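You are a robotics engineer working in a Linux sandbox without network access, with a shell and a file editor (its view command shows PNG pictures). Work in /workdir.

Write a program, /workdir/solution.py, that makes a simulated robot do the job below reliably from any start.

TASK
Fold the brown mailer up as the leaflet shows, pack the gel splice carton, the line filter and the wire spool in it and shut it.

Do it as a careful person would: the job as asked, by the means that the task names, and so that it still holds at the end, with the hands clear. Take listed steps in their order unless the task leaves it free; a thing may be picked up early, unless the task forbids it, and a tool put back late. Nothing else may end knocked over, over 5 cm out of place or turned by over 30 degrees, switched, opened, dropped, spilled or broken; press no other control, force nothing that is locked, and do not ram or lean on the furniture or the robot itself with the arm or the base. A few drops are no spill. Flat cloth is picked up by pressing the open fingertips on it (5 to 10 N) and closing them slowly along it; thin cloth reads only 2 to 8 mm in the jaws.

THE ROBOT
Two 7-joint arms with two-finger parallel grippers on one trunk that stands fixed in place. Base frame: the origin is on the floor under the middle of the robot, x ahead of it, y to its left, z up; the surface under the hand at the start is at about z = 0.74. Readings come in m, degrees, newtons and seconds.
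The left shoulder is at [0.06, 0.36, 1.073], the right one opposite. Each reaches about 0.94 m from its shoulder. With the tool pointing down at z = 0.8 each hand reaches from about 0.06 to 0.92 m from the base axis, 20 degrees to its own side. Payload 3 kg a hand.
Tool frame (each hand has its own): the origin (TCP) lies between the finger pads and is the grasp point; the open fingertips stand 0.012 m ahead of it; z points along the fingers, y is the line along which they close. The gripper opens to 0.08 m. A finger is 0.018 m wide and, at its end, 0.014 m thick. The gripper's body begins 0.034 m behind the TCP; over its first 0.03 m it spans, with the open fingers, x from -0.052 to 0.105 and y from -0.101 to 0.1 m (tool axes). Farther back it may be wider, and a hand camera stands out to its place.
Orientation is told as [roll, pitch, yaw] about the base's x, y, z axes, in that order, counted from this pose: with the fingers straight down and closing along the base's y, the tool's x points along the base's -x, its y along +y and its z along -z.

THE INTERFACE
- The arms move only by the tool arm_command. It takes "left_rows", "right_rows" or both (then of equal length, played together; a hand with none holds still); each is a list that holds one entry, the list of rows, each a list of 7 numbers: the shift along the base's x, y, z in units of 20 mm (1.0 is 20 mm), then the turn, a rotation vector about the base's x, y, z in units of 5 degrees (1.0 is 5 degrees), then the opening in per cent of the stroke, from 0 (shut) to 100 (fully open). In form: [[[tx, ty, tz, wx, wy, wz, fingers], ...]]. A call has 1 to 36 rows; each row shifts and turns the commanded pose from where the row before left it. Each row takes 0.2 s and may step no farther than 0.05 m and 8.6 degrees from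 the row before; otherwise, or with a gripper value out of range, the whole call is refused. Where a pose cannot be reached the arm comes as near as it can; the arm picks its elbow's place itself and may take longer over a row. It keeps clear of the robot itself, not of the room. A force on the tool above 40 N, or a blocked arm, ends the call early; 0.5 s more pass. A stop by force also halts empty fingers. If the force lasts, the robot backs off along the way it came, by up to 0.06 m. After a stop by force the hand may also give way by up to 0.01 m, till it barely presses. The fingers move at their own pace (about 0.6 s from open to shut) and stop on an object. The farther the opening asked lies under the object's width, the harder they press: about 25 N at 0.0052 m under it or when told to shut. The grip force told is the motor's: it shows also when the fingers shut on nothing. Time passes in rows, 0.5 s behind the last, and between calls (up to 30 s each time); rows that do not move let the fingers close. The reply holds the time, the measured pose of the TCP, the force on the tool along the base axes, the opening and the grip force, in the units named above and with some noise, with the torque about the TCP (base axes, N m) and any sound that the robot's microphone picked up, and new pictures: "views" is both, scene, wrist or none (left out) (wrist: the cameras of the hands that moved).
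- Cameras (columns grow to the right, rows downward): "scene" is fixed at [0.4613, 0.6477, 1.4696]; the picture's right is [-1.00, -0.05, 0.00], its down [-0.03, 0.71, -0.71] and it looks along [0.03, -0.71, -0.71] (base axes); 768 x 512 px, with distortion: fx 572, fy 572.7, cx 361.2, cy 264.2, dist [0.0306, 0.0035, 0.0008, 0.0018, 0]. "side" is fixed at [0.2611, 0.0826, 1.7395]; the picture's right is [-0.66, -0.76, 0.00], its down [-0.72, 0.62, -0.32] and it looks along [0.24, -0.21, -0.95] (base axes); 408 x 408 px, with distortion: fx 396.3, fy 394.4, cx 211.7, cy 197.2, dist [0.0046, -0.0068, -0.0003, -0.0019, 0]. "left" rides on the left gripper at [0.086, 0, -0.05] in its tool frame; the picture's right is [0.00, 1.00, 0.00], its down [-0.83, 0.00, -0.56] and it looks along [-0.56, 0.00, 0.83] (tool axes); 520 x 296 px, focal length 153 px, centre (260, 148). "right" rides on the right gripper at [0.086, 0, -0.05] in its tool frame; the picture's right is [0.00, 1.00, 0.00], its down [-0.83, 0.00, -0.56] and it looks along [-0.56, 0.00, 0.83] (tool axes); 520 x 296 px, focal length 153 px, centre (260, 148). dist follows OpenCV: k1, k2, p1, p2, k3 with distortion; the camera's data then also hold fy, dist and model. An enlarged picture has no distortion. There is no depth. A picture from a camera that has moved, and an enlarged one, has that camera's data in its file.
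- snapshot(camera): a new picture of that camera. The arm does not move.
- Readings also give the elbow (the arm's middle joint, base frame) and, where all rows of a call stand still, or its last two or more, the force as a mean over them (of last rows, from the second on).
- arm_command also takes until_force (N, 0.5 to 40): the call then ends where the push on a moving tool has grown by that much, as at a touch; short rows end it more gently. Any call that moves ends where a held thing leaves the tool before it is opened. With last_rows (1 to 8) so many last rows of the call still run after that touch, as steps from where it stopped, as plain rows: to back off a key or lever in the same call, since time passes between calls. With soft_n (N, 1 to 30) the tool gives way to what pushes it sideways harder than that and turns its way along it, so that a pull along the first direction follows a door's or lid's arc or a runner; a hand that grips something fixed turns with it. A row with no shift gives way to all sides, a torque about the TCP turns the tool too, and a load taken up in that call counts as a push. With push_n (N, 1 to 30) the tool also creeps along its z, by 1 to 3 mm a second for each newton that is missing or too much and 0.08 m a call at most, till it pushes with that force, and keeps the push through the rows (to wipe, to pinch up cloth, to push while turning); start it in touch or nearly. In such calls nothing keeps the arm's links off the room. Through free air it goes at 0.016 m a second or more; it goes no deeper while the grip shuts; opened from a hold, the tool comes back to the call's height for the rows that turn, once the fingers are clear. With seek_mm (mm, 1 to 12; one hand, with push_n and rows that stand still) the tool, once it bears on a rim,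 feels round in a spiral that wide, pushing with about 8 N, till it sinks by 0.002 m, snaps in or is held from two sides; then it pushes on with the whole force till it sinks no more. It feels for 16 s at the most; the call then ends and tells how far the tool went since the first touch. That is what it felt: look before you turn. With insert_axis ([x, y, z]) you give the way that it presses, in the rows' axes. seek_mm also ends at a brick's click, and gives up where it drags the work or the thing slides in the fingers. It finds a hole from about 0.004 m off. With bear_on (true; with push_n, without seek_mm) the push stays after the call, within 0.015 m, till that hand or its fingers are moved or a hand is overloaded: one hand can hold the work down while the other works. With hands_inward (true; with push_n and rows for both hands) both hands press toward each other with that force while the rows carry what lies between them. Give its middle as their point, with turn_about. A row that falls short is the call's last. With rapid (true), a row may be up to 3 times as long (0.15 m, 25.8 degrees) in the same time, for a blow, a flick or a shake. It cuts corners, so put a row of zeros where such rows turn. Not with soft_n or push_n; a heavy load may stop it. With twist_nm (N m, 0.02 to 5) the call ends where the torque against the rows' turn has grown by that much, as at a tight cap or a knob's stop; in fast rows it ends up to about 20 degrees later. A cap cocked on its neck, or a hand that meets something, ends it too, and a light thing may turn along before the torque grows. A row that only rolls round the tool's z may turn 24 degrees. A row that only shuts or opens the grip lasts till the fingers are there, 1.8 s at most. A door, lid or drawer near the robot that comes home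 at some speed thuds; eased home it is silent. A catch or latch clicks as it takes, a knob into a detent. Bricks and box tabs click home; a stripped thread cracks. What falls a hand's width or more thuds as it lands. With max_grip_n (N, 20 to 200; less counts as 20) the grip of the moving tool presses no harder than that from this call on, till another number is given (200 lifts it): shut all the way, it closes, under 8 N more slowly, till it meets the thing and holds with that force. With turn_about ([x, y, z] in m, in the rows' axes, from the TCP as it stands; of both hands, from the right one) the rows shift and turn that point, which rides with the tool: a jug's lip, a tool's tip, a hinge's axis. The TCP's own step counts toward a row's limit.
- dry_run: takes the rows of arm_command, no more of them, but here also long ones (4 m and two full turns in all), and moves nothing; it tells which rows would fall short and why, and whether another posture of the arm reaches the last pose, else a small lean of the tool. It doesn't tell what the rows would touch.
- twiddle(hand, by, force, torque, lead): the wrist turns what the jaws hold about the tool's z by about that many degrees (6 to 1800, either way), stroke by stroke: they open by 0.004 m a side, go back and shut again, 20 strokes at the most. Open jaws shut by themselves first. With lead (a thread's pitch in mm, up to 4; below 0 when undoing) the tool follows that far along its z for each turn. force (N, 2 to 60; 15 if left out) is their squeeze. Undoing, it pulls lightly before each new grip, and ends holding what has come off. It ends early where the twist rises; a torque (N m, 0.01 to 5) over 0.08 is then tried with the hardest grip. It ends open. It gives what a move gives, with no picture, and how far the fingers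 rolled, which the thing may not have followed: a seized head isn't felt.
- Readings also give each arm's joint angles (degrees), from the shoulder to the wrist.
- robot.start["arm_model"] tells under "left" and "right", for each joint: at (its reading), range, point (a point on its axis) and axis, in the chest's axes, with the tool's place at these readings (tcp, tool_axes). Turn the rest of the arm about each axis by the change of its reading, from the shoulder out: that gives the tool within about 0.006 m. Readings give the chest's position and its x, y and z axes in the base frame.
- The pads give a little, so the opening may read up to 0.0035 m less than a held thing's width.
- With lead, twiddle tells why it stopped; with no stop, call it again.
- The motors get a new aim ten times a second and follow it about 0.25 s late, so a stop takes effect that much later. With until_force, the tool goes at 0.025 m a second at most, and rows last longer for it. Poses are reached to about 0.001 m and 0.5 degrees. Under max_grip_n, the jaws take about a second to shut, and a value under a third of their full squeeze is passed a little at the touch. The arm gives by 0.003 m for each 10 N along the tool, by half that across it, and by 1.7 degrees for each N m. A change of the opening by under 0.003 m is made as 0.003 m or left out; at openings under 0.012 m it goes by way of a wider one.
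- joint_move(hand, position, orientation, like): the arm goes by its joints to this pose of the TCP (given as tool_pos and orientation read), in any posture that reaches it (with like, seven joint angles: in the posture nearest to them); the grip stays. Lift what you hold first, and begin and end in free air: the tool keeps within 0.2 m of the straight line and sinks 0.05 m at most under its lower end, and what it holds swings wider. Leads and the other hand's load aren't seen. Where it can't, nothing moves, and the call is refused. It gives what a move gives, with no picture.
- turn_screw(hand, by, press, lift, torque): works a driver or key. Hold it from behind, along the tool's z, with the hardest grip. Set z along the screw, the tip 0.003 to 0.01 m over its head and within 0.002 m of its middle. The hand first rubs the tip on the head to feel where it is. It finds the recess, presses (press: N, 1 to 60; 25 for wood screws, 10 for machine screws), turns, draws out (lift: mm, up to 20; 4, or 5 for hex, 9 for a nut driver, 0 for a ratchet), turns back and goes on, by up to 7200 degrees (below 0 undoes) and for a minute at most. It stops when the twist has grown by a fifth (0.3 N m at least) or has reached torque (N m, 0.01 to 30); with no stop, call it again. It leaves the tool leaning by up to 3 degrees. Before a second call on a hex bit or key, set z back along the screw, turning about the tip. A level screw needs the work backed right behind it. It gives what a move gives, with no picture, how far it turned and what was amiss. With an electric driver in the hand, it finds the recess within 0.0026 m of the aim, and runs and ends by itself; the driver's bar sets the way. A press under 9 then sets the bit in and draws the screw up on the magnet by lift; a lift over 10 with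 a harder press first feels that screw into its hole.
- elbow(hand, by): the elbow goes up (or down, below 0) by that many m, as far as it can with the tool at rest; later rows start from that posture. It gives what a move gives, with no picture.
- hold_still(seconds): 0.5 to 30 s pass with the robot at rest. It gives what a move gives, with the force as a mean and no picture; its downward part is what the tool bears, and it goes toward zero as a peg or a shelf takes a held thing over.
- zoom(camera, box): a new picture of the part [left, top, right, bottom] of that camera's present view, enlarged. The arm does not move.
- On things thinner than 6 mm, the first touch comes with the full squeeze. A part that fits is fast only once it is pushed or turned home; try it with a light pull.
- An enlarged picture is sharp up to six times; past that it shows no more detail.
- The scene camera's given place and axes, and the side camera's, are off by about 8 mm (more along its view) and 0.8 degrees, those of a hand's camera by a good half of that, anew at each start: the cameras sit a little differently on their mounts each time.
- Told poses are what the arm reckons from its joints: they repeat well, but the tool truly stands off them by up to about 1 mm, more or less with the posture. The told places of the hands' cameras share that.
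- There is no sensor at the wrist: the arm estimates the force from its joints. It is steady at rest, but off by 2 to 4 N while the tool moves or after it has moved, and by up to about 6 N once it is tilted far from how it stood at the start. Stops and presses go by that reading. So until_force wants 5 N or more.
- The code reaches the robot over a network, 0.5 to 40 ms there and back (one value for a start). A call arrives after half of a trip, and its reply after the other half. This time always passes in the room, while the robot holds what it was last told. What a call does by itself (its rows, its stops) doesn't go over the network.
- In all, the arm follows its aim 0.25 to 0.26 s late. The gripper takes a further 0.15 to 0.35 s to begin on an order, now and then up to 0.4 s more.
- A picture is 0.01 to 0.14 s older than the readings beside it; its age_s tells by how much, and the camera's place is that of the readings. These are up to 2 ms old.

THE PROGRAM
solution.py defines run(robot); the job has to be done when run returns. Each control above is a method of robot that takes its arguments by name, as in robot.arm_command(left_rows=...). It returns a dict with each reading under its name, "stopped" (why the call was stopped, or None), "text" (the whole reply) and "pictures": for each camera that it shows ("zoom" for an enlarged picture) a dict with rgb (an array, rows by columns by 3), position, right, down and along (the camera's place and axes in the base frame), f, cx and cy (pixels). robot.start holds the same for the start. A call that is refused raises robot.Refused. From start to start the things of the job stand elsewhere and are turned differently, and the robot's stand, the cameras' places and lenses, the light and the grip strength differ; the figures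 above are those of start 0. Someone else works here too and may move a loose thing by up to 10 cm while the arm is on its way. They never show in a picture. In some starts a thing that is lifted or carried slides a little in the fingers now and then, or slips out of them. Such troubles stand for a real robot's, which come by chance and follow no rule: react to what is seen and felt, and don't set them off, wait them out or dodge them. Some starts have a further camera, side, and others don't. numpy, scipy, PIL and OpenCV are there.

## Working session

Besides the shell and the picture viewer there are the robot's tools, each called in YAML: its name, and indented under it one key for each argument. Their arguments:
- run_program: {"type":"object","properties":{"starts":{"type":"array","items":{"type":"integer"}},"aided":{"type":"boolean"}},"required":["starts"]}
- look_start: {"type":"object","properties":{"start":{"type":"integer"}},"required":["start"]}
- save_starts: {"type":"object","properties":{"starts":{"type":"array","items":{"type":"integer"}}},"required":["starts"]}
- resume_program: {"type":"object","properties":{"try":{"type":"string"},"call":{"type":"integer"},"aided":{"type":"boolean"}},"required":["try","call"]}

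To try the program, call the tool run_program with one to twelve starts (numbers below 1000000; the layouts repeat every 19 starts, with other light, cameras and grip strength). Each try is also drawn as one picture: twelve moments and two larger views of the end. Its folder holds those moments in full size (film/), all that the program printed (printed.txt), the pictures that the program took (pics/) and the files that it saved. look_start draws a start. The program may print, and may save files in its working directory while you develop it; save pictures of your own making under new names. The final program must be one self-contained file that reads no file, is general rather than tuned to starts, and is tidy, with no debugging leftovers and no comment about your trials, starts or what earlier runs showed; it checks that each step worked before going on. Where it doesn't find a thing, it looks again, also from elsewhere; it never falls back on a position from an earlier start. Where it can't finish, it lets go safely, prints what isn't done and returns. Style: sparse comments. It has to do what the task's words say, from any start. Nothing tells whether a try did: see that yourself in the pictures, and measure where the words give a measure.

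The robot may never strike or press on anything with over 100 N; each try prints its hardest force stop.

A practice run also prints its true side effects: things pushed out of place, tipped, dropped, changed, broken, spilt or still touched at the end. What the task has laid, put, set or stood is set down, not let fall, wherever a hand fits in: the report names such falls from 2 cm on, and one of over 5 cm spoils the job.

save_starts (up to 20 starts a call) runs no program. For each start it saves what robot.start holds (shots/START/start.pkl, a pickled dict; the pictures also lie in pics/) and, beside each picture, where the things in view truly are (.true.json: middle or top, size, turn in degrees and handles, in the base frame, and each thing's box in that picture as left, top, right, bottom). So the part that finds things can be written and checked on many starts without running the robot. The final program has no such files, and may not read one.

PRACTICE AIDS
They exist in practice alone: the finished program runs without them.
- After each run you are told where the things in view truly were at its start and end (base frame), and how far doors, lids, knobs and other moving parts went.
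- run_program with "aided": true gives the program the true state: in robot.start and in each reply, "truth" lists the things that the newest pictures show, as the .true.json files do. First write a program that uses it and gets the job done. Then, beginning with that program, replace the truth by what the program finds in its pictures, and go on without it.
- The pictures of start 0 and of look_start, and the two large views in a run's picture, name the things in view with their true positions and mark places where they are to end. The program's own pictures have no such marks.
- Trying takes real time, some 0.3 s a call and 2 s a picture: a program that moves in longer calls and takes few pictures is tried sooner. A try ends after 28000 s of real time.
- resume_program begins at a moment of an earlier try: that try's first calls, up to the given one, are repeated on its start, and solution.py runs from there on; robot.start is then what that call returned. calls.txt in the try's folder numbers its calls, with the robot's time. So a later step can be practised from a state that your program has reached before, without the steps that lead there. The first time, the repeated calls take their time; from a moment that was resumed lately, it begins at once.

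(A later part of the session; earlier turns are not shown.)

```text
truly, at the start (base frame, m): brown mailer middle [0.418, 0.014, 0.741], turned -123.0 degrees; gel splice carton middle [0.407, -0.345, 0.748], turned 72.0 degrees; brown mailer inside top [0.422, 0.012, 0.743], turned -123.0 degrees; line filter middle [0.496, -0.265, 0.749], turned 28.0 degrees; wire spool middle [0.519, 0.321, 0.748], turned 153.0 degrees; brown mailer left inner wall middle [0.525, 0.178, 0.741], turned to -0.0 degrees (shut 90.0, open 0.0); brown mailer tuck flap middle [0.626, -0.121, 0.741], turned to -0.0 degrees (shut 90.0, open 0.0); brown mailer left wall top middle [0.505, 0.148, 0.741], turned to -0.0 degrees (shut 90.0, open 0.0); brown mailer right lid wing middle [0.504, -0.162, 0.741], turned to 0.0 degrees (shut 90.0, open 0.0); brown mailer left outer wall middle [0.485, 0.117, 0.741], turned to -0.0 degrees (shut 90.0, open 0.0); brown mailer left back ear middle [0.547, 0.059, 0.741], turned to 0.0 degrees (shut 90.0, open 0.0); brown mailer lid middle [0.56, -0.078, 0.741], turned to -0.0 degrees (shut 90.0, open 0.0); leaflet middle [0.804, -0.035, 0.873], turned -82.0 degrees; brown mailer left lid wing middle [0.615, 0.008, 0.741], turned to 0.0 degrees (shut 90.0, open 0.0); brown mailer left front ear middle [0.407, 0.15, 0.741], turned to -0.0 degrees (shut 90.0, open 0.0); brown mailer right back ear middle [0.43, -0.121, 0.741], turned to 0.0 degrees (shut 90.0, open 0.0)
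truly, at the end (base frame, m): brown mailer middle [0.39, 0.0, 0.741], turned -88.0 degrees; gel splice carton middle [0.393, -0.024, 0.751], turned 2.0 degrees; brown mailer inside top [0.394, 0.0, 0.743], turned -88.0 degrees; line filter middle [0.392, 0.027, 0.752], turned 1.0 degrees; wire spool middle [0.385, -0.021, 0.768], turned -173.0 degrees; brown mailer left wall top middle [0.387, 0.085, 0.808], turned to 93.6 degrees (shut 90.0, open 0.0); brown mailer right wall top middle [0.392, -0.085, 0.808], turned to 91.4 degrees (shut 90.0, open 0.0); brown mailer left outer wall middle [0.387, 0.089, 0.775], turned to 89.6 degrees (shut 90.0, open 0.0); brown mailer right outer wall middle [0.392, -0.088, 0.775], turned to 89.6 degrees (shut 90.0, open 0.0); brown mailer left front ear middle [0.358, 0.084, 0.774], turned to 89.5 degrees (shut 90.0, open 0.0); brown mailer left inner wall middle [0.388, 0.081, 0.775], turned to 85.8 degrees (shut 90.0, open 0.0); brown mailer left lid wing middle [0.39, 0.076, 0.782], turned to 93.3 degrees (shut 90.0, open 0.0); brown mailer left back ear middle [0.416, 0.086, 0.773], turned to 89.5 degrees (shut 90.0, open 0.0); brown mailer right front ear middle [0.363, -0.086, 0.774], turned to 89.5 degrees (shut 90.0, open 0.0); brown mailer right inner wall middle [0.392, -0.081, 0.776], turned to 88.0 degrees (shut 90.0, open 0.0); brown mailer right lid wing middle [0.394, -0.076, 0.782], turned to 92.1 degrees (shut 90.0, open 0.0)
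truly, parts that move: brown mailer left inner wall turns from 90 (shut) to 0 (open) degrees: -0 at the start, -0 to 99.7 on the way, 85.8 at the end; brown mailer tuck flap turns from 90 (shut) to 0 (open) degrees: -0 at the start, -0.2 to 118.5 on the way, 88.1 at the end; brown mailer left wall top turns from 90 (shut) to 0 (open) degrees: -0 at the start, -0 to 98.5 on the way, 93.6 at the end; brown mailer right lid wing turns from 90 (shut) to 0 (open) degrees: 0 at the start, -1 to 158.4 on the way, 92.1 at the end; brown mailer left outer wall turns from 90 (shut) to 0 (open) degrees: -0 at the start, -0 to 90.4 on the way, 89.6 at the end; brown mailer left back ear turns from 90 (shut) to 0 (open) degrees: 0 at the start, 0 to 155.7 on the way, 89.5 at the end; brown mailer lid turns from 90 (shut) to 0 (open) degrees: -0 at the start, -14.1 to 91.5 on the way, 91.5 at the end; brown mailer left lid wing turns from 90 (shut) to 0 (open) degrees: 0 at the start, -0.9 to 162.1 on the way, 93.3 at the end
The mailer is folded, packed and shut.

start 109: the program ran to its end; ended at 706 s after 384 calls; force stops 0; side effects: none; picture: runs/086_start109/film.png
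truly, at the start (base frame, m): brown mailer middle [0.374, -0.009, 0.741], turned -117.0 degrees; gel splice carton middle [0.594, -0.246, 0.748], turned -158.0 degrees; brown mailer inside top [0.378, -0.011, 0.743], turned -117.0 degrees; line filter middle [0.365, -0.26, 0.749], turned -3.0 degrees; wire spool middle [0.487, 0.262, 0.748], turned -69.0 degrees; leaflet middle [0.789, 0.083, 0.873], turned -85.0 degrees; brown mailer right lid wing middle [0.477, -0.176, 0.741], turned to 0.0 degrees (shut 90.0, open 0.0); brown mailer left inner wall middle [0.463, 0.164, 0.741], turned to -0.0 degrees (shut 90.0, open 0.0); brown mailer left back ear middle [0.498, 0.049, 0.741], turned to 0.0 degrees (shut 90.0, open 0.0); brown mailer left lid wing middle [0.57, 0.005, 0.741], turned to 0.0 degrees (shut 90.0, open 0.0); brown mailer left wall top middle [0.447, 0.132, 0.741], turned to -0.0 degrees (shut 90.0, open 0.0); brown mailer tuck flap middle [0.595, -0.122, 0.741], turned to -0.0 degrees (shut 90.0, open 0.0); brown mailer left outer wall middle [0.43, 0.1, 0.741], turned to -0.0 degrees (shut 90.0, open 0.0); brown mailer right back ear middle [0.399, -0.143, 0.741], turned to 0.0 degrees (shut 90.0, open 0.0); brown mailer lid middle [0.524, -0.086, 0.741], turned to -0.0 degrees (shut 90.0, open 0.0); brown mailer left front ear middle [0.349, 0.125, 0.741], turned to -0.0 degrees (shut 90.0, open 0.0)
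truly, at the end (base frame, m): brown mailer middle [0.376, 0.0, 0.741], turned -86.0 degrees; gel splice carton middle [0.379, -0.021, 0.751], turned -177.0 degrees; brown mailer inside top [0.38, 0.001, 0.743], turned -86.0 degrees; wire spool middle [0.371, -0.021, 0.768], turned -35.0 degrees; brown mailer left wall top middle [0.371, 0.085, 0.808], turned to 91.3 degrees (shut 90.0, open 0.0); brown mailer right wall top middle [0.381, -0.085, 0.808], turned to 91.6 degrees (shut 90.0, open 0.0); brown mailer left outer wall middle [0.37, 0.089, 0.775], turned to 89.6 degrees (shut 90.0, open 0.0); brown mailer right outer wall middle [0.382, -0.088, 0.775], turned to 89.6 degrees (shut 90.0, open 0.0); brown mailer left back ear middle [0.399, 0.087, 0.773], turned to 89.5 degrees (shut 90.0, open 0.0); brown mailer left inner wall middle [0.371, 0.082, 0.776], turned to 88.1 degrees (shut 90.0, open 0.0); brown mailer left lid wing middle [0.373, 0.075, 0.782], turned to 96.5 degrees (shut 90.0, open 0.0); brown mailer right inner wall middle [0.381, -0.081, 0.776], turned to 87.8 degrees (shut 90.0, open 0.0); brown mailer right lid wing middle [0.383, -0.075, 0.782], turned to 93.6 degrees (shut 90.0, open 0.0); brown mailer left front ear middle [0.342, 0.083, 0.774], turned to 89.4 degrees (shut 90.0, open 0.0); brown mailer right back ear middle [0.41, -0.083, 0.773], turned to 89.5 degrees (shut 90.0, open 0.0); splice tray middle [0.585, 0.475, 0.745], turned -1.0 degrees
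truly, parts that move: brown mailer right lid wing turns from 90 (shut) to 0 (open) degrees: 0 at the start, -1 to 159.2 on the way, 93.6 at the end; brown mailer left inner wall turns from 90 (shut) to 0 (open) degrees: -0 at the start, -0 to 109.4 on the way, 88.1 at the end; brown mailer left back ear turns from 90 (shut) to 0 (open) degrees: 0 at the start, 0 to 153.8 on the way, 89.5 at the end; brown mailer left lid wing turns from 90 (shut) to 0 (open) degrees: 0 at the start, -1.9 to 161.7 on the way, 96.5 at the end; brown mailer left wall top turns from 90 (shut) to 0 (open) degrees: -0 at the start, -0 to 98.5 on the way, 91.3 at the end; brown mailer tuck flap turns from 90 (shut) to 0 (open) degrees: -0 at the start, -1.9 to 115.2 on the way, 88.1 at the end; brown mailer left outer wall turns from 90 (shut) to 0 (open) degrees: -0 at the start, -0 to 90.4 on the way, 89.6 at the end; brown mailer right back ear turns from 90 (shut) to 0 (open) degrees: 0 at the start, 0 to 154.7 on the way, 89.5 at the end
The mailer is folded, packed and shut.

start 110: the program ran to its end; ended at 717 s after 397 calls; force stops 0; side effects: none; picture: runs/086_start110/film.png
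truly, at the start (base frame, m): brown mailer middle [0.395, 0.077, 0.741], turned -111.0 degrees; gel splice carton middle [0.376, -0.209, 0.748], turned -162.0 degrees; brown mailer inside top [0.398, 0.076, 0.743], turned -111.0 degrees; line filter middle [0.497, -0.186, 0.749], turned 131.0 degrees; wire spool middle [0.569, 0.371, 0.748], turned -2.0 degrees; brown mailer left inner wall middle [0.464, 0.259, 0.741], turned to -0.0 degrees (shut 90.0, open 0.0); brown mailer left wall top middle [0.451, 0.226, 0.741], turned to -0.0 degrees (shut 90.0, open 0.0); brown mailer left outer wall middle [0.438, 0.191, 0.741], turned to -0.0 degrees (shut 90.0, open 0.0); brown mailer left front ear middle [0.355, 0.207, 0.741], turned to -0.0 degrees (shut 90.0, open 0.0); brown mailer left back ear middle [0.511, 0.148, 0.741], turned to 0.0 degrees (shut 90.0, open 0.0); brown mailer front wall middle [0.315, 0.107, 0.741], turned to 0.0 degrees (shut 90.0, open 0.0); brown mailer left lid wing middle [0.588, 0.112, 0.741], turned to 0.0 degrees (shut 90.0, open 0.0); brown mailer back wall middle [0.474, 0.047, 0.741], turned to -0.0 degrees (shut 90.0, open 0.0); brown mailer lid middle [0.552, 0.017, 0.741], turned to -0.0 degrees (shut 90.0, open 0.0); brown mailer right lid wing middle [0.515, -0.078, 0.741], turned to 0.0 degrees (shut 90.0, open 0.0); brown mailer right front ear middle [0.278, 0.006, 0.741], turned to -0.0 degrees (shut 90.0, open 0.0)
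truly, at the end (base frame, m): brown mailer middle [0.437, 0.034, 0.741], turned -85.0 degrees; gel splice carton middle [0.441, 0.012, 0.751], turned -175.0 degrees; brown mailer inside top [0.441, 0.034, 0.743], turned -85.0 degrees; line filter middle [0.435, 0.063, 0.752], turned -175.0 degrees; wire spool middle [0.436, 0.014, 0.768], turned 32.0 degrees; brown mailer left wall top middle [0.43, 0.119, 0.808], turned to 91.5 degrees (shut 90.0, open 0.0); brown mailer right wall top middle [0.444, -0.051, 0.808], turned to 90.9 degrees (shut 90.0, open 0.0); brown mailer left outer wall middle [0.43, 0.122, 0.775], turned to 89.6 degrees (shut 90.0, open 0.0); brown mailer right outer wall middle [0.445, -0.054, 0.775], turned to 89.6 degrees (shut 90.0, open 0.0); brown mailer right front ear middle [0.415, -0.053, 0.774], turned to 89.8 degrees (shut 90.0, open 0.0); brown mailer left back ear middle [0.459, 0.121, 0.773], turned to 89.5 degrees (shut 90.0, open 0.0); brown mailer left inner wall middle [0.431, 0.115, 0.776], turned to 87.9 degrees (shut 90.0, open 0.0); brown mailer left front ear middle [0.401, 0.117, 0.774], turned to 89.4 degrees (shut 90.0, open 0.0); brown mailer left lid wing middle [0.433, 0.109, 0.782], turned to 95.0 degrees (shut 90.0, open 0.0); brown mailer right inner wall middle [0.444, -0.047, 0.776], turned to 88.4 degrees (shut 90.0, open 0.0); brown mailer right lid wing middle [0.445, -0.041, 0.782], turned to 92.9 degrees (shut 90.0, open 0.0)
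truly, parts that move: brown mailer left inner wall turns from 90 (shut) to 0 (open) degrees: -0 at the start, -0 to 107.4 on the way, 87.9 at the end; brown mailer left wall top turns from 90 (shut) to 0 (open) degrees: -0 at the start, -0 to 99.1 on the way, 91.5 at the end; brown mailer left outer wall turns from 90 (shut) to 0 (open) degrees: -0 at the start, -0 to 90.4 on the way, 89.6 at the end; brown mailer left front ear turns from 90 (shut) to 0 (open) degrees: -0 at the start, -16.9 to 158.8 on the way, 89.4 at the end; brown mailer left back ear turns from 90 (shut) to 0 (open) degrees: 0 at the start, 0 to 153.3 on the way, 89.5 at the end; brown mailer front wall turns from 90 (shut) to 0 (open) degrees: 0 at the start, 0 to 142.6 on the way, 89.3 at the end; brown mailer left lid wing turns from 90 (shut) to 0 (open) degrees: 0 at the start, -0.6 to 160.9 on the way, 95 at the end; brown mailer back wall turns from 90 (shut) to 0 (open) degrees: -0 at the start, -0.1 to 91.2 on the way, 91 at the end
The mailer is folded, packed and shut.

start 111: the program ran to its end; ended at 732 s after 411 calls; force stops 0; side effects: none; picture: runs/086_start111/film.png
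truly, at the start (base frame, m): brown mailer middle [0.371, 0.151, 0.741], turned -97.0 degrees; gel splice carton middle [0.404, -0.166, 0.748], turned 101.0 degrees; brown mailer inside top [0.375, 0.151, 0.743], turned -97.0 degrees; line filter middle [0.595, -0.056, 0.749], turned 125.0 degrees; wire spool middle [0.582, 0.331, 0.748], turned -114.0 degrees; brown mailer right lid wing middle [0.524, 0.029, 0.741], turned to 0.0 degrees (shut 90.0, open 0.0); brown mailer right back ear middle [0.44, 0.034, 0.741], turned to 0.0 degrees (shut 90.0, open 0.0); brown mailer right inner wall middle [0.346, -0.042, 0.741], turned to -0.0 degrees (shut 90.0, open 0.0); brown mailer right wall top middle [0.35, -0.006, 0.741], turned to -0.0 degrees (shut 90.0, open 0.0); brown mailer left lid wing middle [0.551, 0.23, 0.741], turned to 0.0 degrees (shut 90.0, open 0.0); brown mailer right outer wall middle [0.355, 0.03, 0.741], turned to -0.0 degrees (shut 90.0, open 0.0); brown mailer left back ear middle [0.468, 0.247, 0.741], turned to 0.0 degrees (shut 90.0, open 0.0); brown mailer left inner wall middle [0.396, 0.344, 0.741], turned to -0.0 degrees (shut 90.0, open 0.0); brown mailer left wall top middle [0.391, 0.309, 0.741], turned to -0.0 degrees (shut 90.0, open 0.0); brown mailer lid middle [0.538, 0.129, 0.741], turned to -0.0 degrees (shut 90.0, open 0.0); brown mailer left outer wall middle [0.387, 0.272, 0.741], turned to -0.0 degrees (shut 90.0, open 0.0)
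truly, at the end (base frame, m): brown mailer middle [0.374, 0.031, 0.741], turned -86.0 degrees; gel splice carton middle [0.376, 0.009, 0.751], turned 4.0 degrees; brown mailer inside top [0.378, 0.031, 0.743], turned -86.0 degrees; line filter middle [0.372, 0.058, 0.752], turned 4.0 degrees; wire spool middle [0.369, 0.008, 0.768], turned -80.0 degrees; brown mailer right wall top middle [0.38, -0.054, 0.808], turned to 91.1 degrees (shut 90.0, open 0.0); brown mailer left wall top middle [0.368, 0.116, 0.808], turned to 92.3 degrees (shut 90.0, open 0.0); brown mailer right outer wall middle [0.38, -0.058, 0.775], turned to 89.6 degrees (shut 90.0, open 0.0); brown mailer left outer wall middle [0.368, 0.119, 0.775], turned to 89.6 degrees (shut 90.0, open 0.0); brown mailer right front ear middle [0.351, -0.056, 0.774], turned to 89.7 degrees (shut 90.0, open 0.0); brown mailer left back ear middle [0.396, 0.117, 0.773], turned to 89.5 degrees (shut 90.0, open 0.0); brown mailer right lid wing middle [0.381, -0.046, 0.782], turned to 90.0 degrees (shut 90.0, open 0.0); brown mailer right inner wall middle [0.38, -0.051, 0.776], turned to 88.3 degrees (shut 90.0, open 0.0); brown mailer left inner wall middle [0.368, 0.112, 0.776], turned to 87.1 degrees (shut 90.0, open 0.0); brown mailer right back ear middle [0.408, -0.052, 0.773], turned to 89.5 degrees (shut 90.0, open 0.0); brown mailer left lid wing middle [0.371, 0.105, 0.782], turned to 95.1 degrees (shut 90.0, open 0.0)
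truly, parts that move: brown mailer right lid wing turns from 90 (shut) to 0 (open) degrees: 0 at the start, 0 to 172 on the way, 90 at the end; brown mailer right back ear turns from 90 (shut) to 0 (open) degrees: 0 at the start, 0 to 155.4 on the way, 89.5 at the end; brown mailer right inner wall turns from 90 (shut) to 0 (open) degrees: -0 at the start, -0 to 113.6 on the way, 88.3 at the end; brown mailer right wall top turns from 90 (shut) to 0 (open) degrees: -0 at the start, -0.1 to 98.8 on the way, 91.1 at the end; brown mailer left lid wing turns from 90 (shut) to 0 (open) degrees: 0 at the start, -0.8 to 160.6 on the way, 95.1 at the end; brown mailer right outer wall turns from 90 (shut) to 0 (open) degrees: -0 at the start, -0 to 90.5 on the way, 89.6 at the end; brown mailer left back ear turns from 90 (shut) to 0 (open) degrees: 0 at the start, 0 to 155.6 on the way, 89.5 at the end; brown mailer left inner wall turns from 90 (shut) to 0 (open) degrees: -0 at the start, -0 to 111.8 on the way, 87.1 at the end
The mailer is folded, packed and shut.
```

```bash
cd /workdir && md5sum solution.py && ls runs | grep 086 && ls runs/086_start109 runs/086_start109/film && ls runs/086_start109/pics | head -100
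```

```text
920edc5f55431b5a7ee71e2e543ed962  solution.py
086_start100
086_start101
086_start102
086_start103
086_start104
086_start105
086_start106
086_start107
086_start108
086_start109
086_start110
086_start111
runs/086_start109:
calls.txt
film
film.png
pics
printed.txt
solution.py

runs/086_start109/film:
00_0s.png
01_26s.png
02_69s.png
03_93s.png
04_121s.png
05_170s.png
06_222s.png
07_314s.png
08_390s.png
09_483s.png
10_669s.png
11_706s.png
000_left.json
000_left.png
000_right.json
000_right.png
000_scene.json
000_scene.png
000_side.json
000_side.png
002_zoom.json
002_zoom.png
003_zoom.json
003_zoom.png
007_zoom.json
007_zoom.png
009_zoom.json
009_zoom.png
013_zoom.json
013_zoom.png
016_zoom.json
016_zoom.png
018_zoom.json
018_zoom.png
027_zoom.json
027_zoom.png
029_zoom.json
029_zoom.png
042_zoom.json
042_zoom.png
045_zoom.json
045_zoom.png
054_zoom.json
054_zoom.png
062_zoom.json
062_zoom.png
093_zoom.json
093_zoom.png
100_zoom.json
100_zoom.png
126_zoom.json
126_zoom.png
132_zoom.json
132_zoom.png
157_zoom.json
157_zoom.png
164_zoom.json
164_zoom.png
180_zoom.json
180_zoom.png
223_zoom.json
223_zoom.png
229_zoom.json
229_zoom.png
275_zoom.json
275_zoom.png
278_zoom.json
278_zoom.png
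293_zoom.json
293_zoom.png
295_zoom.json
295_zoom.png
312_zoom.json
312_zoom.png
315_zoom.json
315_zoom.png
333_zoom.json
333_zoom.png
335_zoom.json
335_zoom.png
355_zoom.json
355_zoom.png
357_zoom.json
357_zoom.png
380_zoom.json
380_zoom.png
429_zoom.json
429_zoom.png
```

View /workdir/runs/086_start109/film.png

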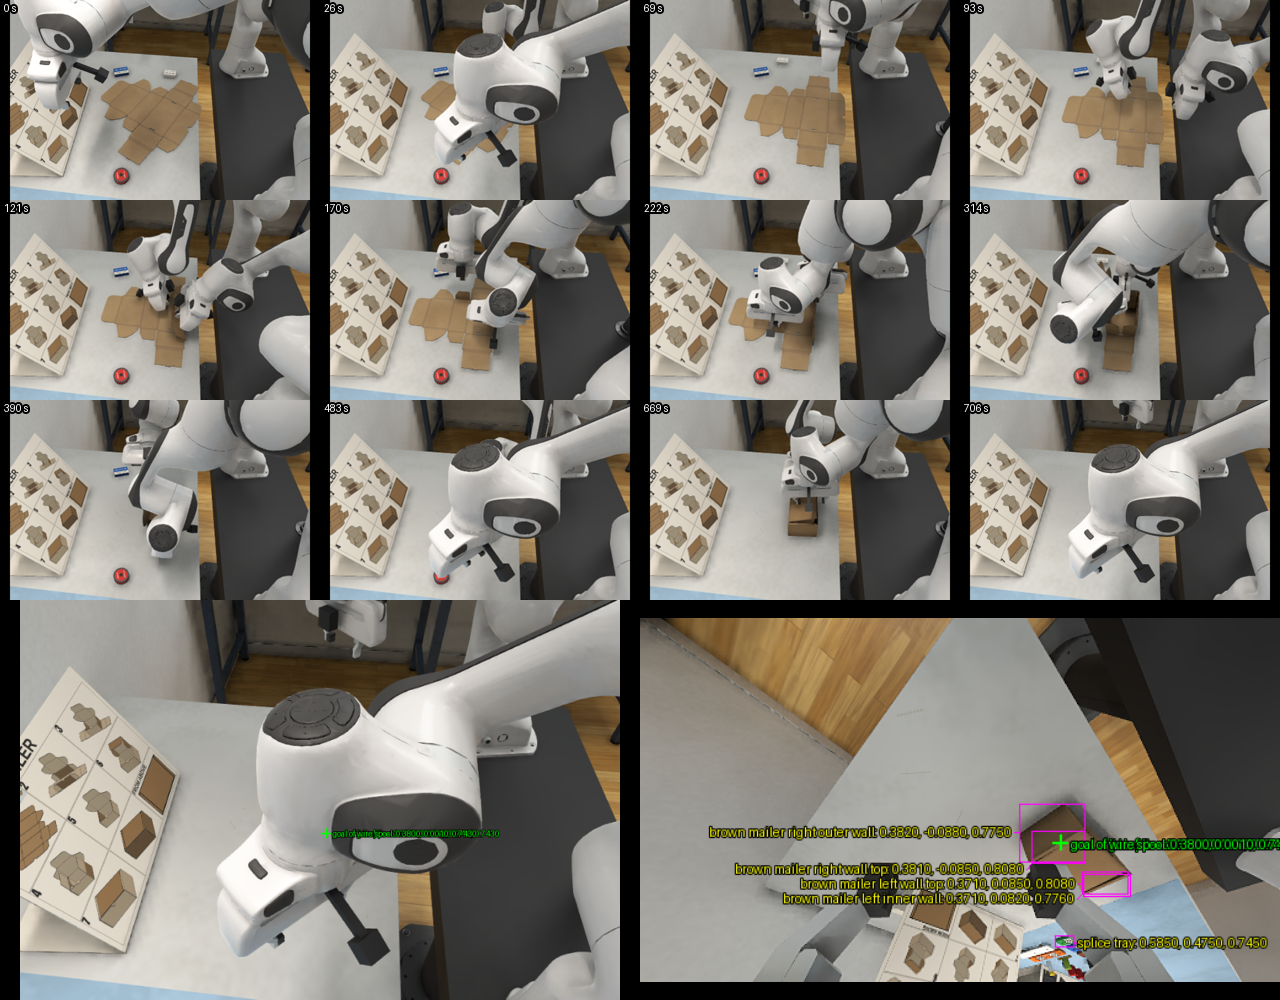

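```bash
cd /workdir && cat runs/086_start109/printed.txt | head -30; cat src/f_job.py
```

```text
The mailer is folded, packed and shut.


class Job(Folder):
    """The steps of the job, each checked before the next."""

    def front(self):
        self.under_way = {'front': 84}
        for _ in range(2):
            if not self.done('front'):
                self.place_blank()
            self.raise_front_wall()
            self.expect('left')
            if self.folds['front'] > 82:
                break

    def ears(self, hand):
        holder = OTHER[hand]
        self.take_front_wall(holder)
        self.slide_to_work(holder)
        self.locate(hand)
        self.under_way = {hand + ' back ear': 91, hand + ' front ear': 91}
        if self.folds.get(hand + ' back ear', 0) < 80:
            self.fold_back_ear(hand)
        if self.folds.get(hand + ' front ear', 0) < 80:
            self.fold_front_ear(hand)
        self.withdraw(hand, 20)
        self.let_go(holder, 36)
        self.expect(hand)

    def back(self):
        if not self.keeper:
            self.use('right')
            self.take_front_wall('right', lean=-15)
            self.slide_to_work('right', lean=-15)
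            self.locate('left')
            self.under_way = {'back': 55}
            self.raise_back_wall()
        self.locate('right')

    def side(self, hand):
        rolled = {hand + ' ' + name: 90 for name in ('outer', 'top', 'inner')}
        if any(self.folds.get(name, 0) < 80 for name in rolled):
            if not self.done('back'):
                self.back()
            if not self.keeper:
                self.use(OTHER[hand])
                self.take_lid_corner(OTHER[hand])
                self.locate(hand)
                self.arms.bear_down(OTHER[hand], 6)
            self.under_way = rolled
            self.roll_side(hand)
        self.folds.update({**rolled, hand + ' front ear': 90, hand + ' back ear': 90, 'lid': -3})
        if self.keeper:
            self.keeper = None
            self.let_go(OTHER[hand], 50)
        self.locate(hand)
        if not self.done('back'):
            raise Trouble('the back wall does not stay up')

    def pack(self, part, x, floor):
        hand = self.side_of(self.places[part].origin)
        if not self.grasp_on(part, self.places[part], hand).possible:
            self.slide_along(OTHER[hand], -90 * SIDE[hand])
        hold = self.take(part)
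        if not hold.square:
            self.set_aside(part, hold, flat(self.table.frame.local(self.box.point(corners((-170, 0, 170), (-60, 60), [0])))))
            hold = self.take(part)
        self.put_in(part, hold, x, floor)
        if not self.sees_inside(part, hold.hand):
            self.seek(part)
            raise Trouble('the %s is not in the mailer' % part.name)
        del self.places[part]

    def wing(self, hand):
        astray = self.table.frame.local(self.box.origin)[0] - self.goal.real
        if abs(astray) > 50 and not self.done(OTHER[hand] + ' wing'):
            self.slide_along(OTHER[hand], -astray)
        self.use(OTHER[hand])
        self.locate(OTHER[hand])
        self.under_way = {hand + ' wing': 96, **({'tuck': 47} if self.done(OTHER[hand] + ' wing') else {})}
        self.fold_wings_and_tuck(hand)
        self.expect(hand)

    def shut(self):
        if self.folds.get('lid', 0) > 25 and not (self.done('lid') and self.done('tuck')):
            hand = 'right' if self.box.origin[1] > 0 else 'left'
            self.use(OTHER[hand])
            self.under_way = {'lid': 5, 'tuck': 47}
            self.reopen_lid(hand)
            self.locate(hand, made=self.under_way)
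        self.use('right')
        self.under_way = {'lid': 91, 'tuck': 90}
        self.shut_lid('left')
        self.expect('left')

    def steps(self):
        return [('find the mailer and the parts', self.set_up), ('raise the front wall', self.front),
                ('fold in the right ears', self.ears, 'right'), ('fold in the left ears', self.ears, 'left'),
                ('raise the back wall', self.back),
                ('lock the right side', self.side, 'right'), ('lock the left side', self.side, 'left'),
                ('pack the gel splice carton', self.pack, CARTON, 22, 3), ('pack the line filter', self.pack, FILTER, -26, 3),
                ('pack the wire spool', self.pack, SPOOL, 22, 20),
                ('fold in the right wing', self.wing, 'right'), ('fold in the left wing', self.wing, 'left'),
                ('shut the lid', self.shut)]

    def release(self, hand):
        """Sets down what the hand holds and takes the hand to its rest."""
        arms = self.arms
        if arms.holds(hand) and arms.width(hand) > 30:
            arms.go(hand, shifted(arms.aim[hand], (TABLE + 21 - arms.aim[hand].p[2]) * Z), step=4, until_force=8)
        arms.grip(hand, min(80, arms.width(hand) + 14))
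        if arms.aim[hand].p[2] < TABLE + 230:
            with suppress(Trouble):
                arms.go(hand, backed(arms.aim[hand], 60), step=20)
        try:
            self.retire(hand)
        except Trouble:
            arms.set_posture(hand, self.rest(hand))

    def recover(self):
        free = [hand for hand in HANDS if hand != self.keeper]
        for hand in free:
            self.release(hand)
        if self.keeper and self.arms.measured(self.keeper).p[2] < TABLE + 149:
            # The base has slid out from under the lid.
            self.release(self.keeper)
            self.keeper = None
            self.folds.update(back=50, lid=10)
        if self.goal is not None:
            self.locate(free[-1], made=self.under_way)

    def attempt(self, name, step, *args):
        """Does the step, if need be after letting go and looking afresh; tells whether it worked."""
        self.under_way = {}
        for again in (False, True, True, True):
            try:
                if again:
                    self.recover()
                step(*args)
                return True
            except (Trouble, self.robot.Refused) as trouble:
                print('%s: %s' % (name, trouble))
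        return False

    def clear_off(self):
        for hand in sorted(HANDS, key=lambda hand: hand == self.keeper):
            try:
                self.release(hand)
            except (Trouble, self.robot.Refused) as trouble:
                print('clear the %s hand: %s' % (hand, trouble))


def run(robot):
    job = Job(robot)
    todo = job.steps()
    while todo and job.attempt(*todo[0]):
        todo.pop(0)
    job.clear_off()
    print('Not done: ' + ', '.join(step[0] for step in todo) if todo else 'The mailer is folded, packed and shut.')
```

```bash
cd /workdir && cat > dev/mont.py <<'E'
import sys
from PIL import Image, ImageDraw
out, cols, w = sys.argv[1], int(sys.argv[2]), int(sys.argv[3])
fs = sys.argv[4:]
h = int(w*0.7)
rows = (len(fs)+cols-1)//cols
M = Image.new('RGB', (cols*w, rows*h))
for i, f in enumerate(fs):
    im = Image.open(f).convert('RGB'); im.thumbnail((w, h))
    ImageDraw.Draw(im).text((3, 3), f.replace('runs/', '')[-34:], fill=(255, 255, 0))
    M.paste(im, (i % cols*w, i//cols*h))
M.save(out)
E
python3 dev/mont.py /tmp/m.png 4 400 $(ls runs/086_start109/pics/*zoom.png | tail -13 | head -12)
```

```text
(no output)
```

View /tmp/m.png

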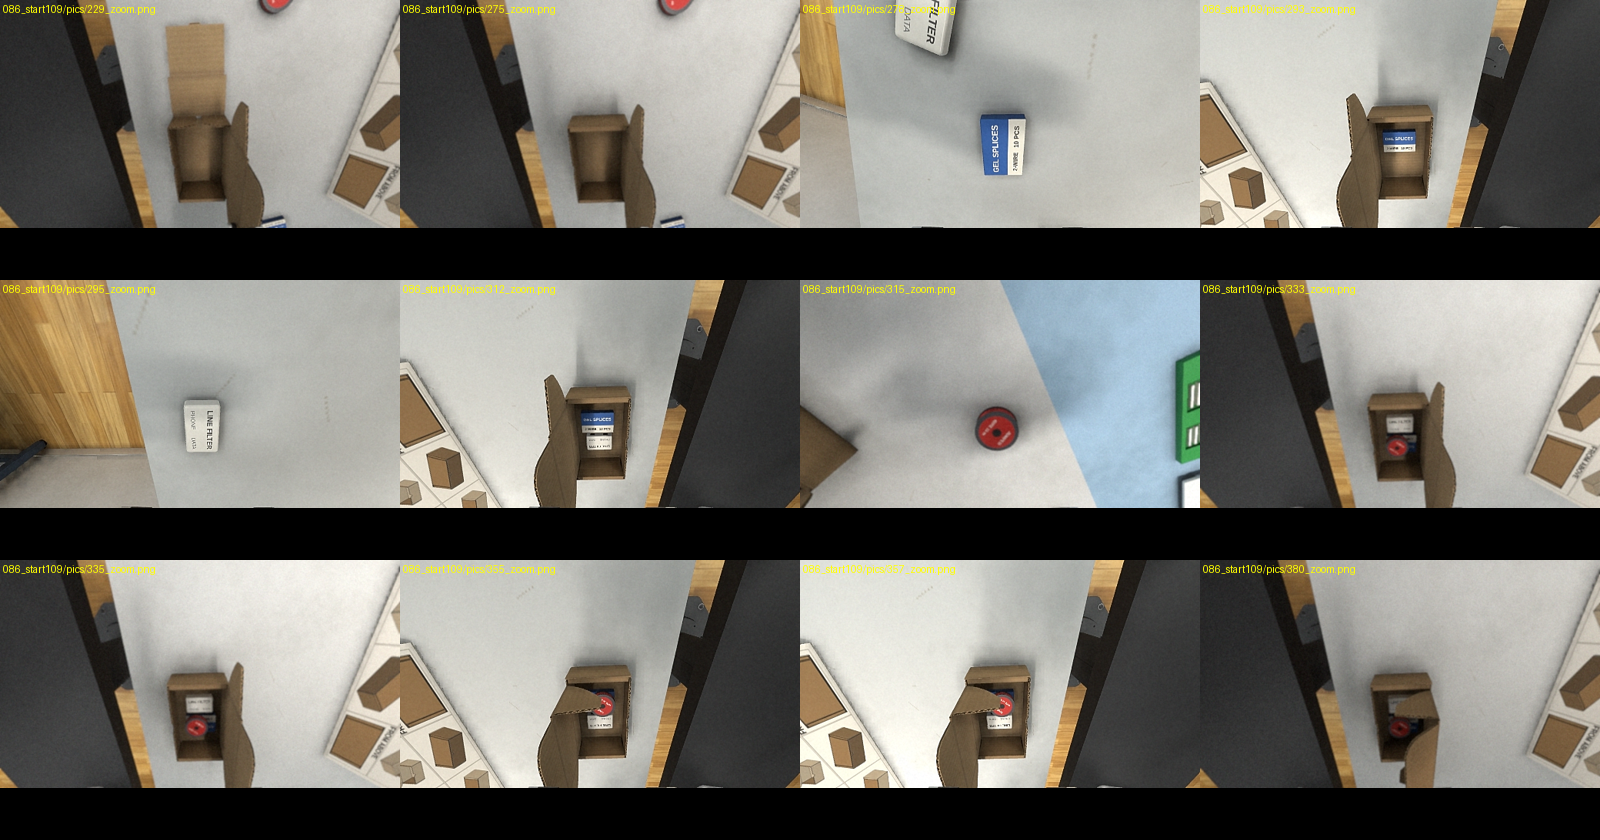

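```bash
cd /workdir && cat > dev/ends.py <<'E'
import sys, glob
from PIL import Image, ImageDraw
run = sys.argv[1]
dirs = sorted(glob.glob('runs/%s_start*' % run))
W, H = 260, 300
M = Image.new('RGB', (6*W, ((len(dirs)+2)//3)*H))
for i, d in enumerate(dirs):
    z = sorted(glob.glob(d+'/pics/*zoom.png'))
    for j, f in enumerate((z[int(sys.argv[2]) if len(sys.argv) > 2 else -3], z[-1])):
        im = Image.open(f).convert('RGB')
        w, h = im.size
        im = im.crop((int(w*.5-h*.37), int(h*.15), int(w*.5+h*.37), h)).resize((W, H))
        ImageDraw.Draw(im).text((3, 3), d[-8:]+' '+f[-12:-9], fill=(255, 0, 0))
        M.paste(im, ((i % 3*2+j)*W, i//3*H))
M.save('/tmp/m.png')
E
python3 dev/ends.py 086; for s in 101 103 104; do cat runs/086_start$s/printed.txt; done
```

```text
pack the wire spool: the wire spool is not in the mailer
The mailer is folded, packed and shut.
raise the back wall: the lid is not in the fingers
The mailer is folded, packed and shut.
pack the wire spool: the wire spool is not in the mailer
The mailer is folded, packed and shut.
```

View /tmp/m.png

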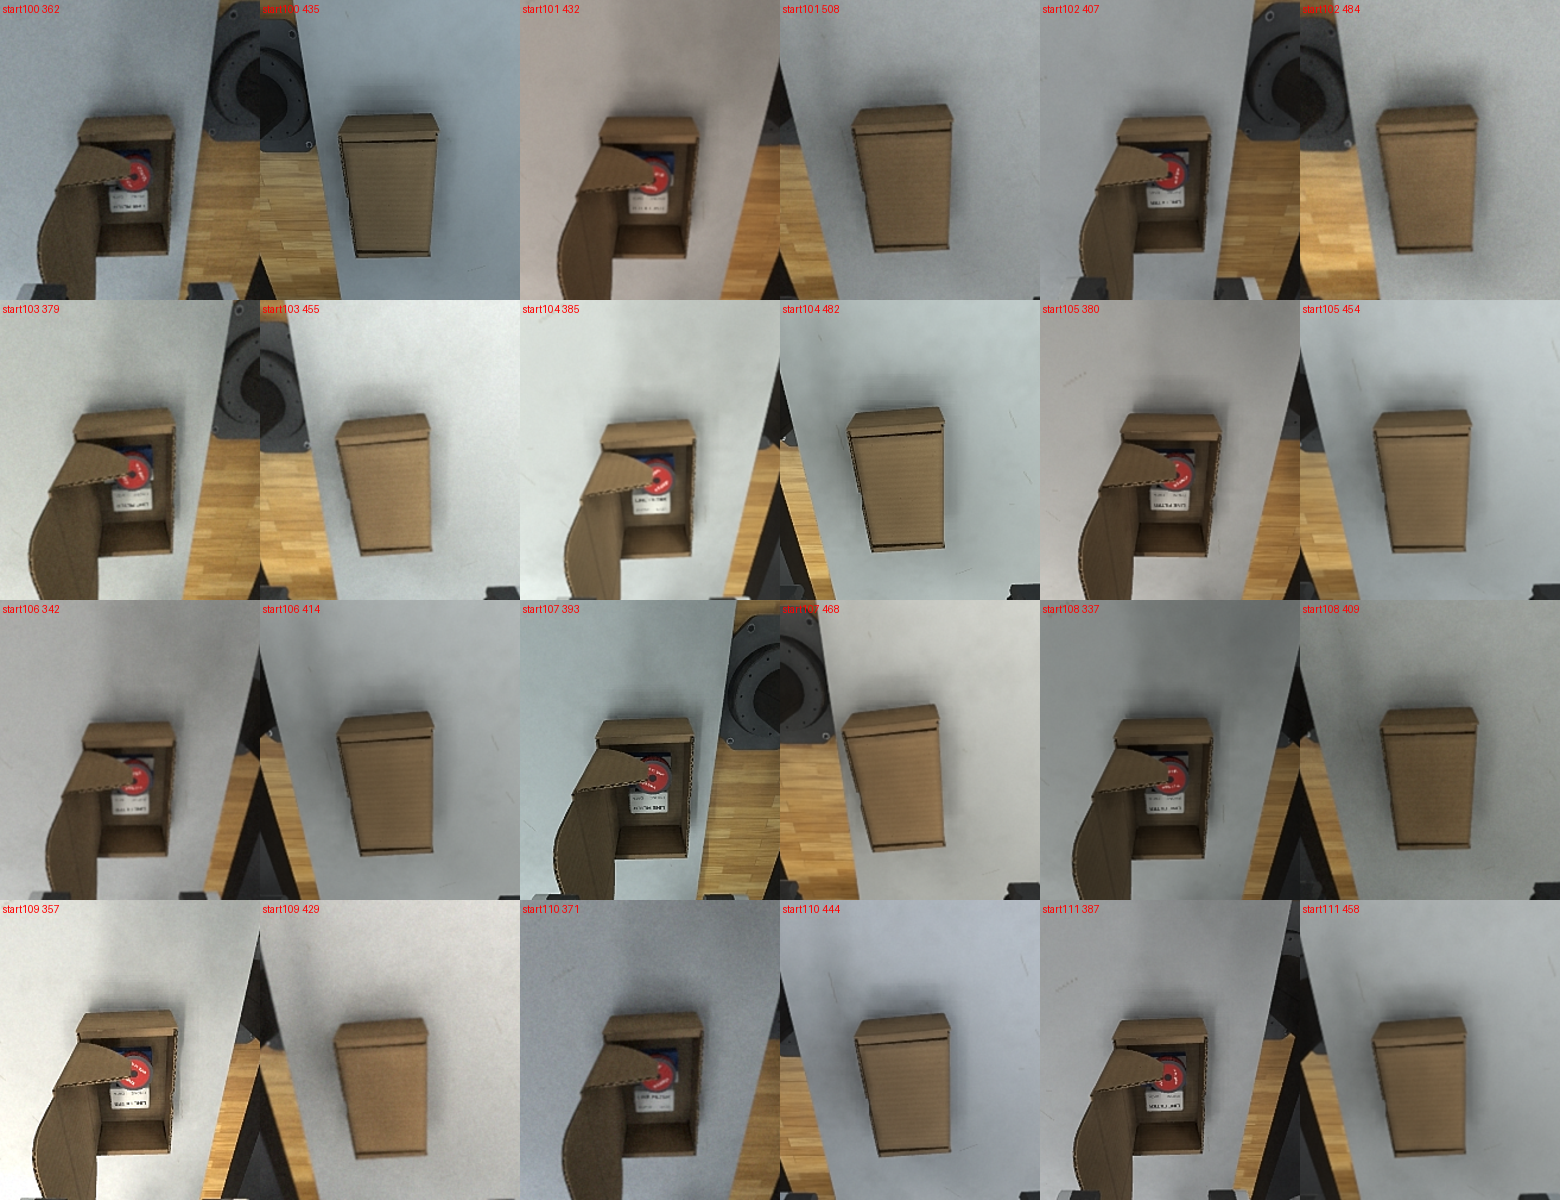

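```bash
cd /workdir && ls runs/086_start101/pics/*zoom.png | tail -14 | xargs -n1 basename | tr '\n' ' '; echo; ls runs/086_start104/pics/*zoom.png | tail -14 | xargs -n1 basename | tr '\n' ' '; echo;  sed -n 365,392p runs/086_start101/calls.txt | cut -c1-220; grep -n "def take\b" -A48 src/d_place.py src/e_fold.py | cut -c1-200 | head -150
```

```text
364_zoom.png 367_zoom.png 377_zoom.png 379_zoom.png 381_zoom.png 383_zoom.png 388_zoom.png 391_zoom.png 408_zoom.png 410_zoom.png 430_zoom.png 432_zoom.png 458_zoom.png 508_zoom.png 
313_zoom.png 316_zoom.png 328_zoom.png 330_zoom.png 332_zoom.png 334_zoom.png 339_zoom.png 342_zoom.png 359_zoom.png 361_zoom.png 383_zoom.png 385_zoom.png 408_zoom.png 482_zoom.png 
365 680.9 s arm_command
366 682.8 s arm_command
367 683.9 s arm_command
368 685.0 s arm_command
369 688.4 s arm_command
370 689.5 s arm_command
371 692.3 s arm_command
372 693.8 s arm_command
373 696.0 s arm_command
374 701.5 s hold_still
375 704.0 s arm_command
376 704.7 s arm_command
377 708.4 s arm_command
378 710.5 s arm_command
379 711.4 s arm_command
380 716.1 s arm_command
381 717.9 s arm_command
382 718.0 s zoom
383 718.8 s arm_command
384 718.9 s zoom
385 724.7 s arm_command
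386 726.0 s arm_command
387 727.6 s arm_command
388 728.7 s arm_command
389 729.8 s arm_command
390 730.9 s arm_command
391 734.2 s arm_command
392 735.3 s arm_command
src/d_place.py:145:    def take(self, part):
src/d_place.py-146-        """Looks at the part from close by, grips it and makes sure that it is held."""
src/d_place.py-147-        arms = self.arms
src/d_place.py-148-        for _ in range(6):
src/d_place.py-149-            place = self.places[part]
src/d_place.py-150-            hand = self.side_of(place.origin)
src/d_place.py-151-            hover = self.grasp_on(part, place, hand).pose
src/d_place.py-152-            self.use(hand)
src/d_place.py-153-            self.over(hand, shifted(hover, 115 * Z))
src/d_place.py-154-            if not self.spot(part, [self.view(hand)], place.origin):
src/d_place.py-155-                self.seek(part)
src/d_place.py-156-                continue
src/d_place.py-157-            place = self.places[part]
src/d_place.py-158-            grasp, square, possible = self.grasp_on(part, place, hand)
src/d_place.py-159-            if not possible or np.linalg.norm(grasp.p - hover.p) > 25 or np.linalg.norm(rotvec(grasp.R @ hover.R.T)) > 40:
src/d_place.py-160-                continue
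src/d_place.py-161-            arms.travel({hand: [shifted(grasp, 60 * Z), shifted(grasp, 28 * Z)]})
src/d_place.py-162-            if arms.go(hand, grasp, step=4, until_force=10):
src/d_place.py-163-                width = part.width if grasp.gap < part.width + 17 else part.length
src/d_place.py-164-                arms.grip(hand, width - 6)
src/d_place.py-165-                if abs(arms.width(hand) - width + 1.3) < 2.8:
src/d_place.py-166-                    return Hold(hand, place.local(grasp.p), place.axes.T @ grasp.R, square)
src/d_place.py-167-                arms.grip(hand, grasp.gap)
src/d_place.py-168-            arms.go(hand, shifted(arms.aim[hand], 25 * Z), step=15)
src/d_place.py-169-        raise Trouble('the %s cannot be gripped' % part.name)
src/d_place.py-170-
src/d_place.py-171-    def holding(self, hold, place, lift=0):
src/d_place.py-172-        """The hand's pose with the held part at that place."""
src/d_place.py-173-        return Pose(place.point(hold.p + lift * Z), place.axes @ hold.R)
src/d_place.py-174-
src/d_place.py-175-    def bare_place(self, part, hold, busy):
src/d_place.py-176-        """A place clear of the busy points where the held part can be set down and taken squarely."""
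src/d_place.py-177-        arms, frame, hand = self.arms, self.table.frame, hold.hand
src/d_place.py-178-        spots = flat(corners(np.arange(self.table.left + 20, self.table.right - 42, 10), np.arange(50, LEAFLET - 45, 10)))
src/d_place.py-179-        room = abs(spots[:, None] - busy).min(1)
src/d_place.py-180-        for other, place in self.places.items():
src/d_place.py-181-            if other is not part:
src/d_place.py-182-                room = np.minimum(room, abs(spots - flat(frame.local(place.origin))) - 25)
src/d_place.py-183-        score = room.clip(None, 100) - 0.04 * abs(spots - flat(frame.local(self.places[part].origin)))
src/d_place.py-184-        obstacles = self.obstacles(part)
src/d_place.py-185-        yaw = min(frame.yaw + np.arange(90, 450, 30 if part is SPOOL else 180),
src/d_place.py-186-                  key=lambda yaw: abs(arms.yaw_and_lean(hand, turn(yaw * Z) @ hold.R)[0] - 10 * SIDE[hand]))
src/d_place.py-187-        for spot in spots[np.argsort(-score)]:
src/d_place.py-188-            place = Frame.on_table(*frame.point(spatial(spot))[:2], yaw)
src/d_place.py-189-            down = self.holding(hold, place)._replace(gap=arms.aim[hand].gap + 20)
src/d_place.py-190-            if not any(arms.strained(hand, pose, 40) for pose in (down, down._replace(R=DOWN))) and clearance(down, obstacles) > 8:
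src/d_place.py-191-                return place
src/d_place.py-192-        raise Trouble('there is no room for the %s' % part.name)
src/d_place.py-193-
```

```bash
cd /workdir && python3 dev/mont.py /tmp/m.png 4 400 runs/086_start101/pics/{367,377,379,381,383,388,391,408}_zoom.png runs/086_start104/pics/{316,328,330,332,334,339,342,359}_zoom.png; sed -n 193,290p src/d_place.py
```

```text
    def set_aside(self, part, hold, busy):
        arms, hand = self.arms, hold.hand
        place = self.bare_place(part, hold, busy)
        arms.go(hand, shifted(arms.aim[hand], 30 * Z), step=15)
        if arms.holds(hand):
            arms.travel({hand: [self.holding(hold, place, 30)]})
        if arms.holds(hand):
            arms.go(hand, self.holding(hold, place, 14), step=15)
            arms.go(hand, self.holding(hold, place, 0.5), step=3, until_force=8)
            self.places[part] = place
        arms.grip(hand, arms.aim[hand].gap + 20)
        arms.go(hand, shifted(arms.aim[hand], 40 * Z), step=20)
        self.over(hand, shifted(arms.aim[hand], 75 * Z))
        if not self.spot(part, [self.view(hand)], self.places[part].origin):
            self.seek(part)

    def work_zone(self):
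        """Where the blank and the fingertips will sweep over the table while it is folded."""
        hands = np.array([240, 265, 285, 285 + 25j, 285 - 25j, 180 + 86j, 170 + 125j, 160 - 85j])
        points = np.r_[BLANK_POINTS, hands, -hands.conj()]
        return np.concatenate([points + self.goal.real + 1j * y for y in np.linspace(SCOOP_DEPTH, self.depth, 4)])

    def place_blank(self):
        """Pushes the blank till its front wall overhangs the table's edge, first moving what lies in its way."""
        frame, pusher, parked, slack = self.table.frame, Pusher(self.table, self.arms, self.goal), [], 3
        for _ in range(30):
            pushes = pusher.plan(flat(frame.local(self.box.origin)), np.radians(wrap(self.box.yaw - frame.yaw)), slack)
            busy = np.concatenate([self.work_zone(), *[way for push in pushes for way in push.fingers.values()],
                                   *[o + np.exp(1j * a) * BLANK_POINTS for push in pushes for o, a in push.poses[::3]]])
            blocking = [part for part, place in self.places.items() if parked.count(part) < 2
                        and abs(flat(frame.local(place.origin)) - busy).min() < part.length / 2 + 22]
            hand = self.side_of(self.box.origin)
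            if blocking:
                parked.append(blocking[0])
                self.set_aside(blocking[0], self.take(blocking[0]), busy)
            elif pushes:
                self.push(pushes[0])
                hand = next(iter(pushes[0].fingers))
                slack += 0.5 * (len(pushes[0].fingers) > 1)
            else:
                return
            self.use(hand)
            self.locate(hand, (0, 60, 100))
        raise Trouble('the blank does not come to the table edge')

    def push(self, push):
        """The fingertips keep just clear of the table, on which they would jam."""
        arms, up, ahead = self.arms, blend(Z, Y, push.lean), blend(Y, -Z, push.lean)
        ways = {hand: [self.table.frame.tips(p + 9 * (Y - ahead), up, -Y, 0) for p in spatial(way, 1.9)] for hand, way in push.fingers.items()}
        self.use(*ways)
        arms.travel({hand: [shifted(way[0], 70 * Z), shifted(way[0], 25 * Z)] for hand, way in ways.items()})
        with suppress(Trouble):
            arms.move({hand: [way[0], STILL, *way] for hand, way in ways.items()}, step=5, until_force=14)
        arms.move({hand: [shifted(arms.aim[hand], 30 * Z)] for hand in ways}, step=15)

    def set_up(self):
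        views = self.survey()
        table = self.table
        self.goal = np.clip((table.left + table.right) / 2 - 35, -25, 25) + 1j * SCOOP_DEPTH
        self.depth = np.clip(440 - table.frame.origin[0], 78, 150)
        for part in PARTS:
            if not self.spot(part, views):
                self.seek(part)
```

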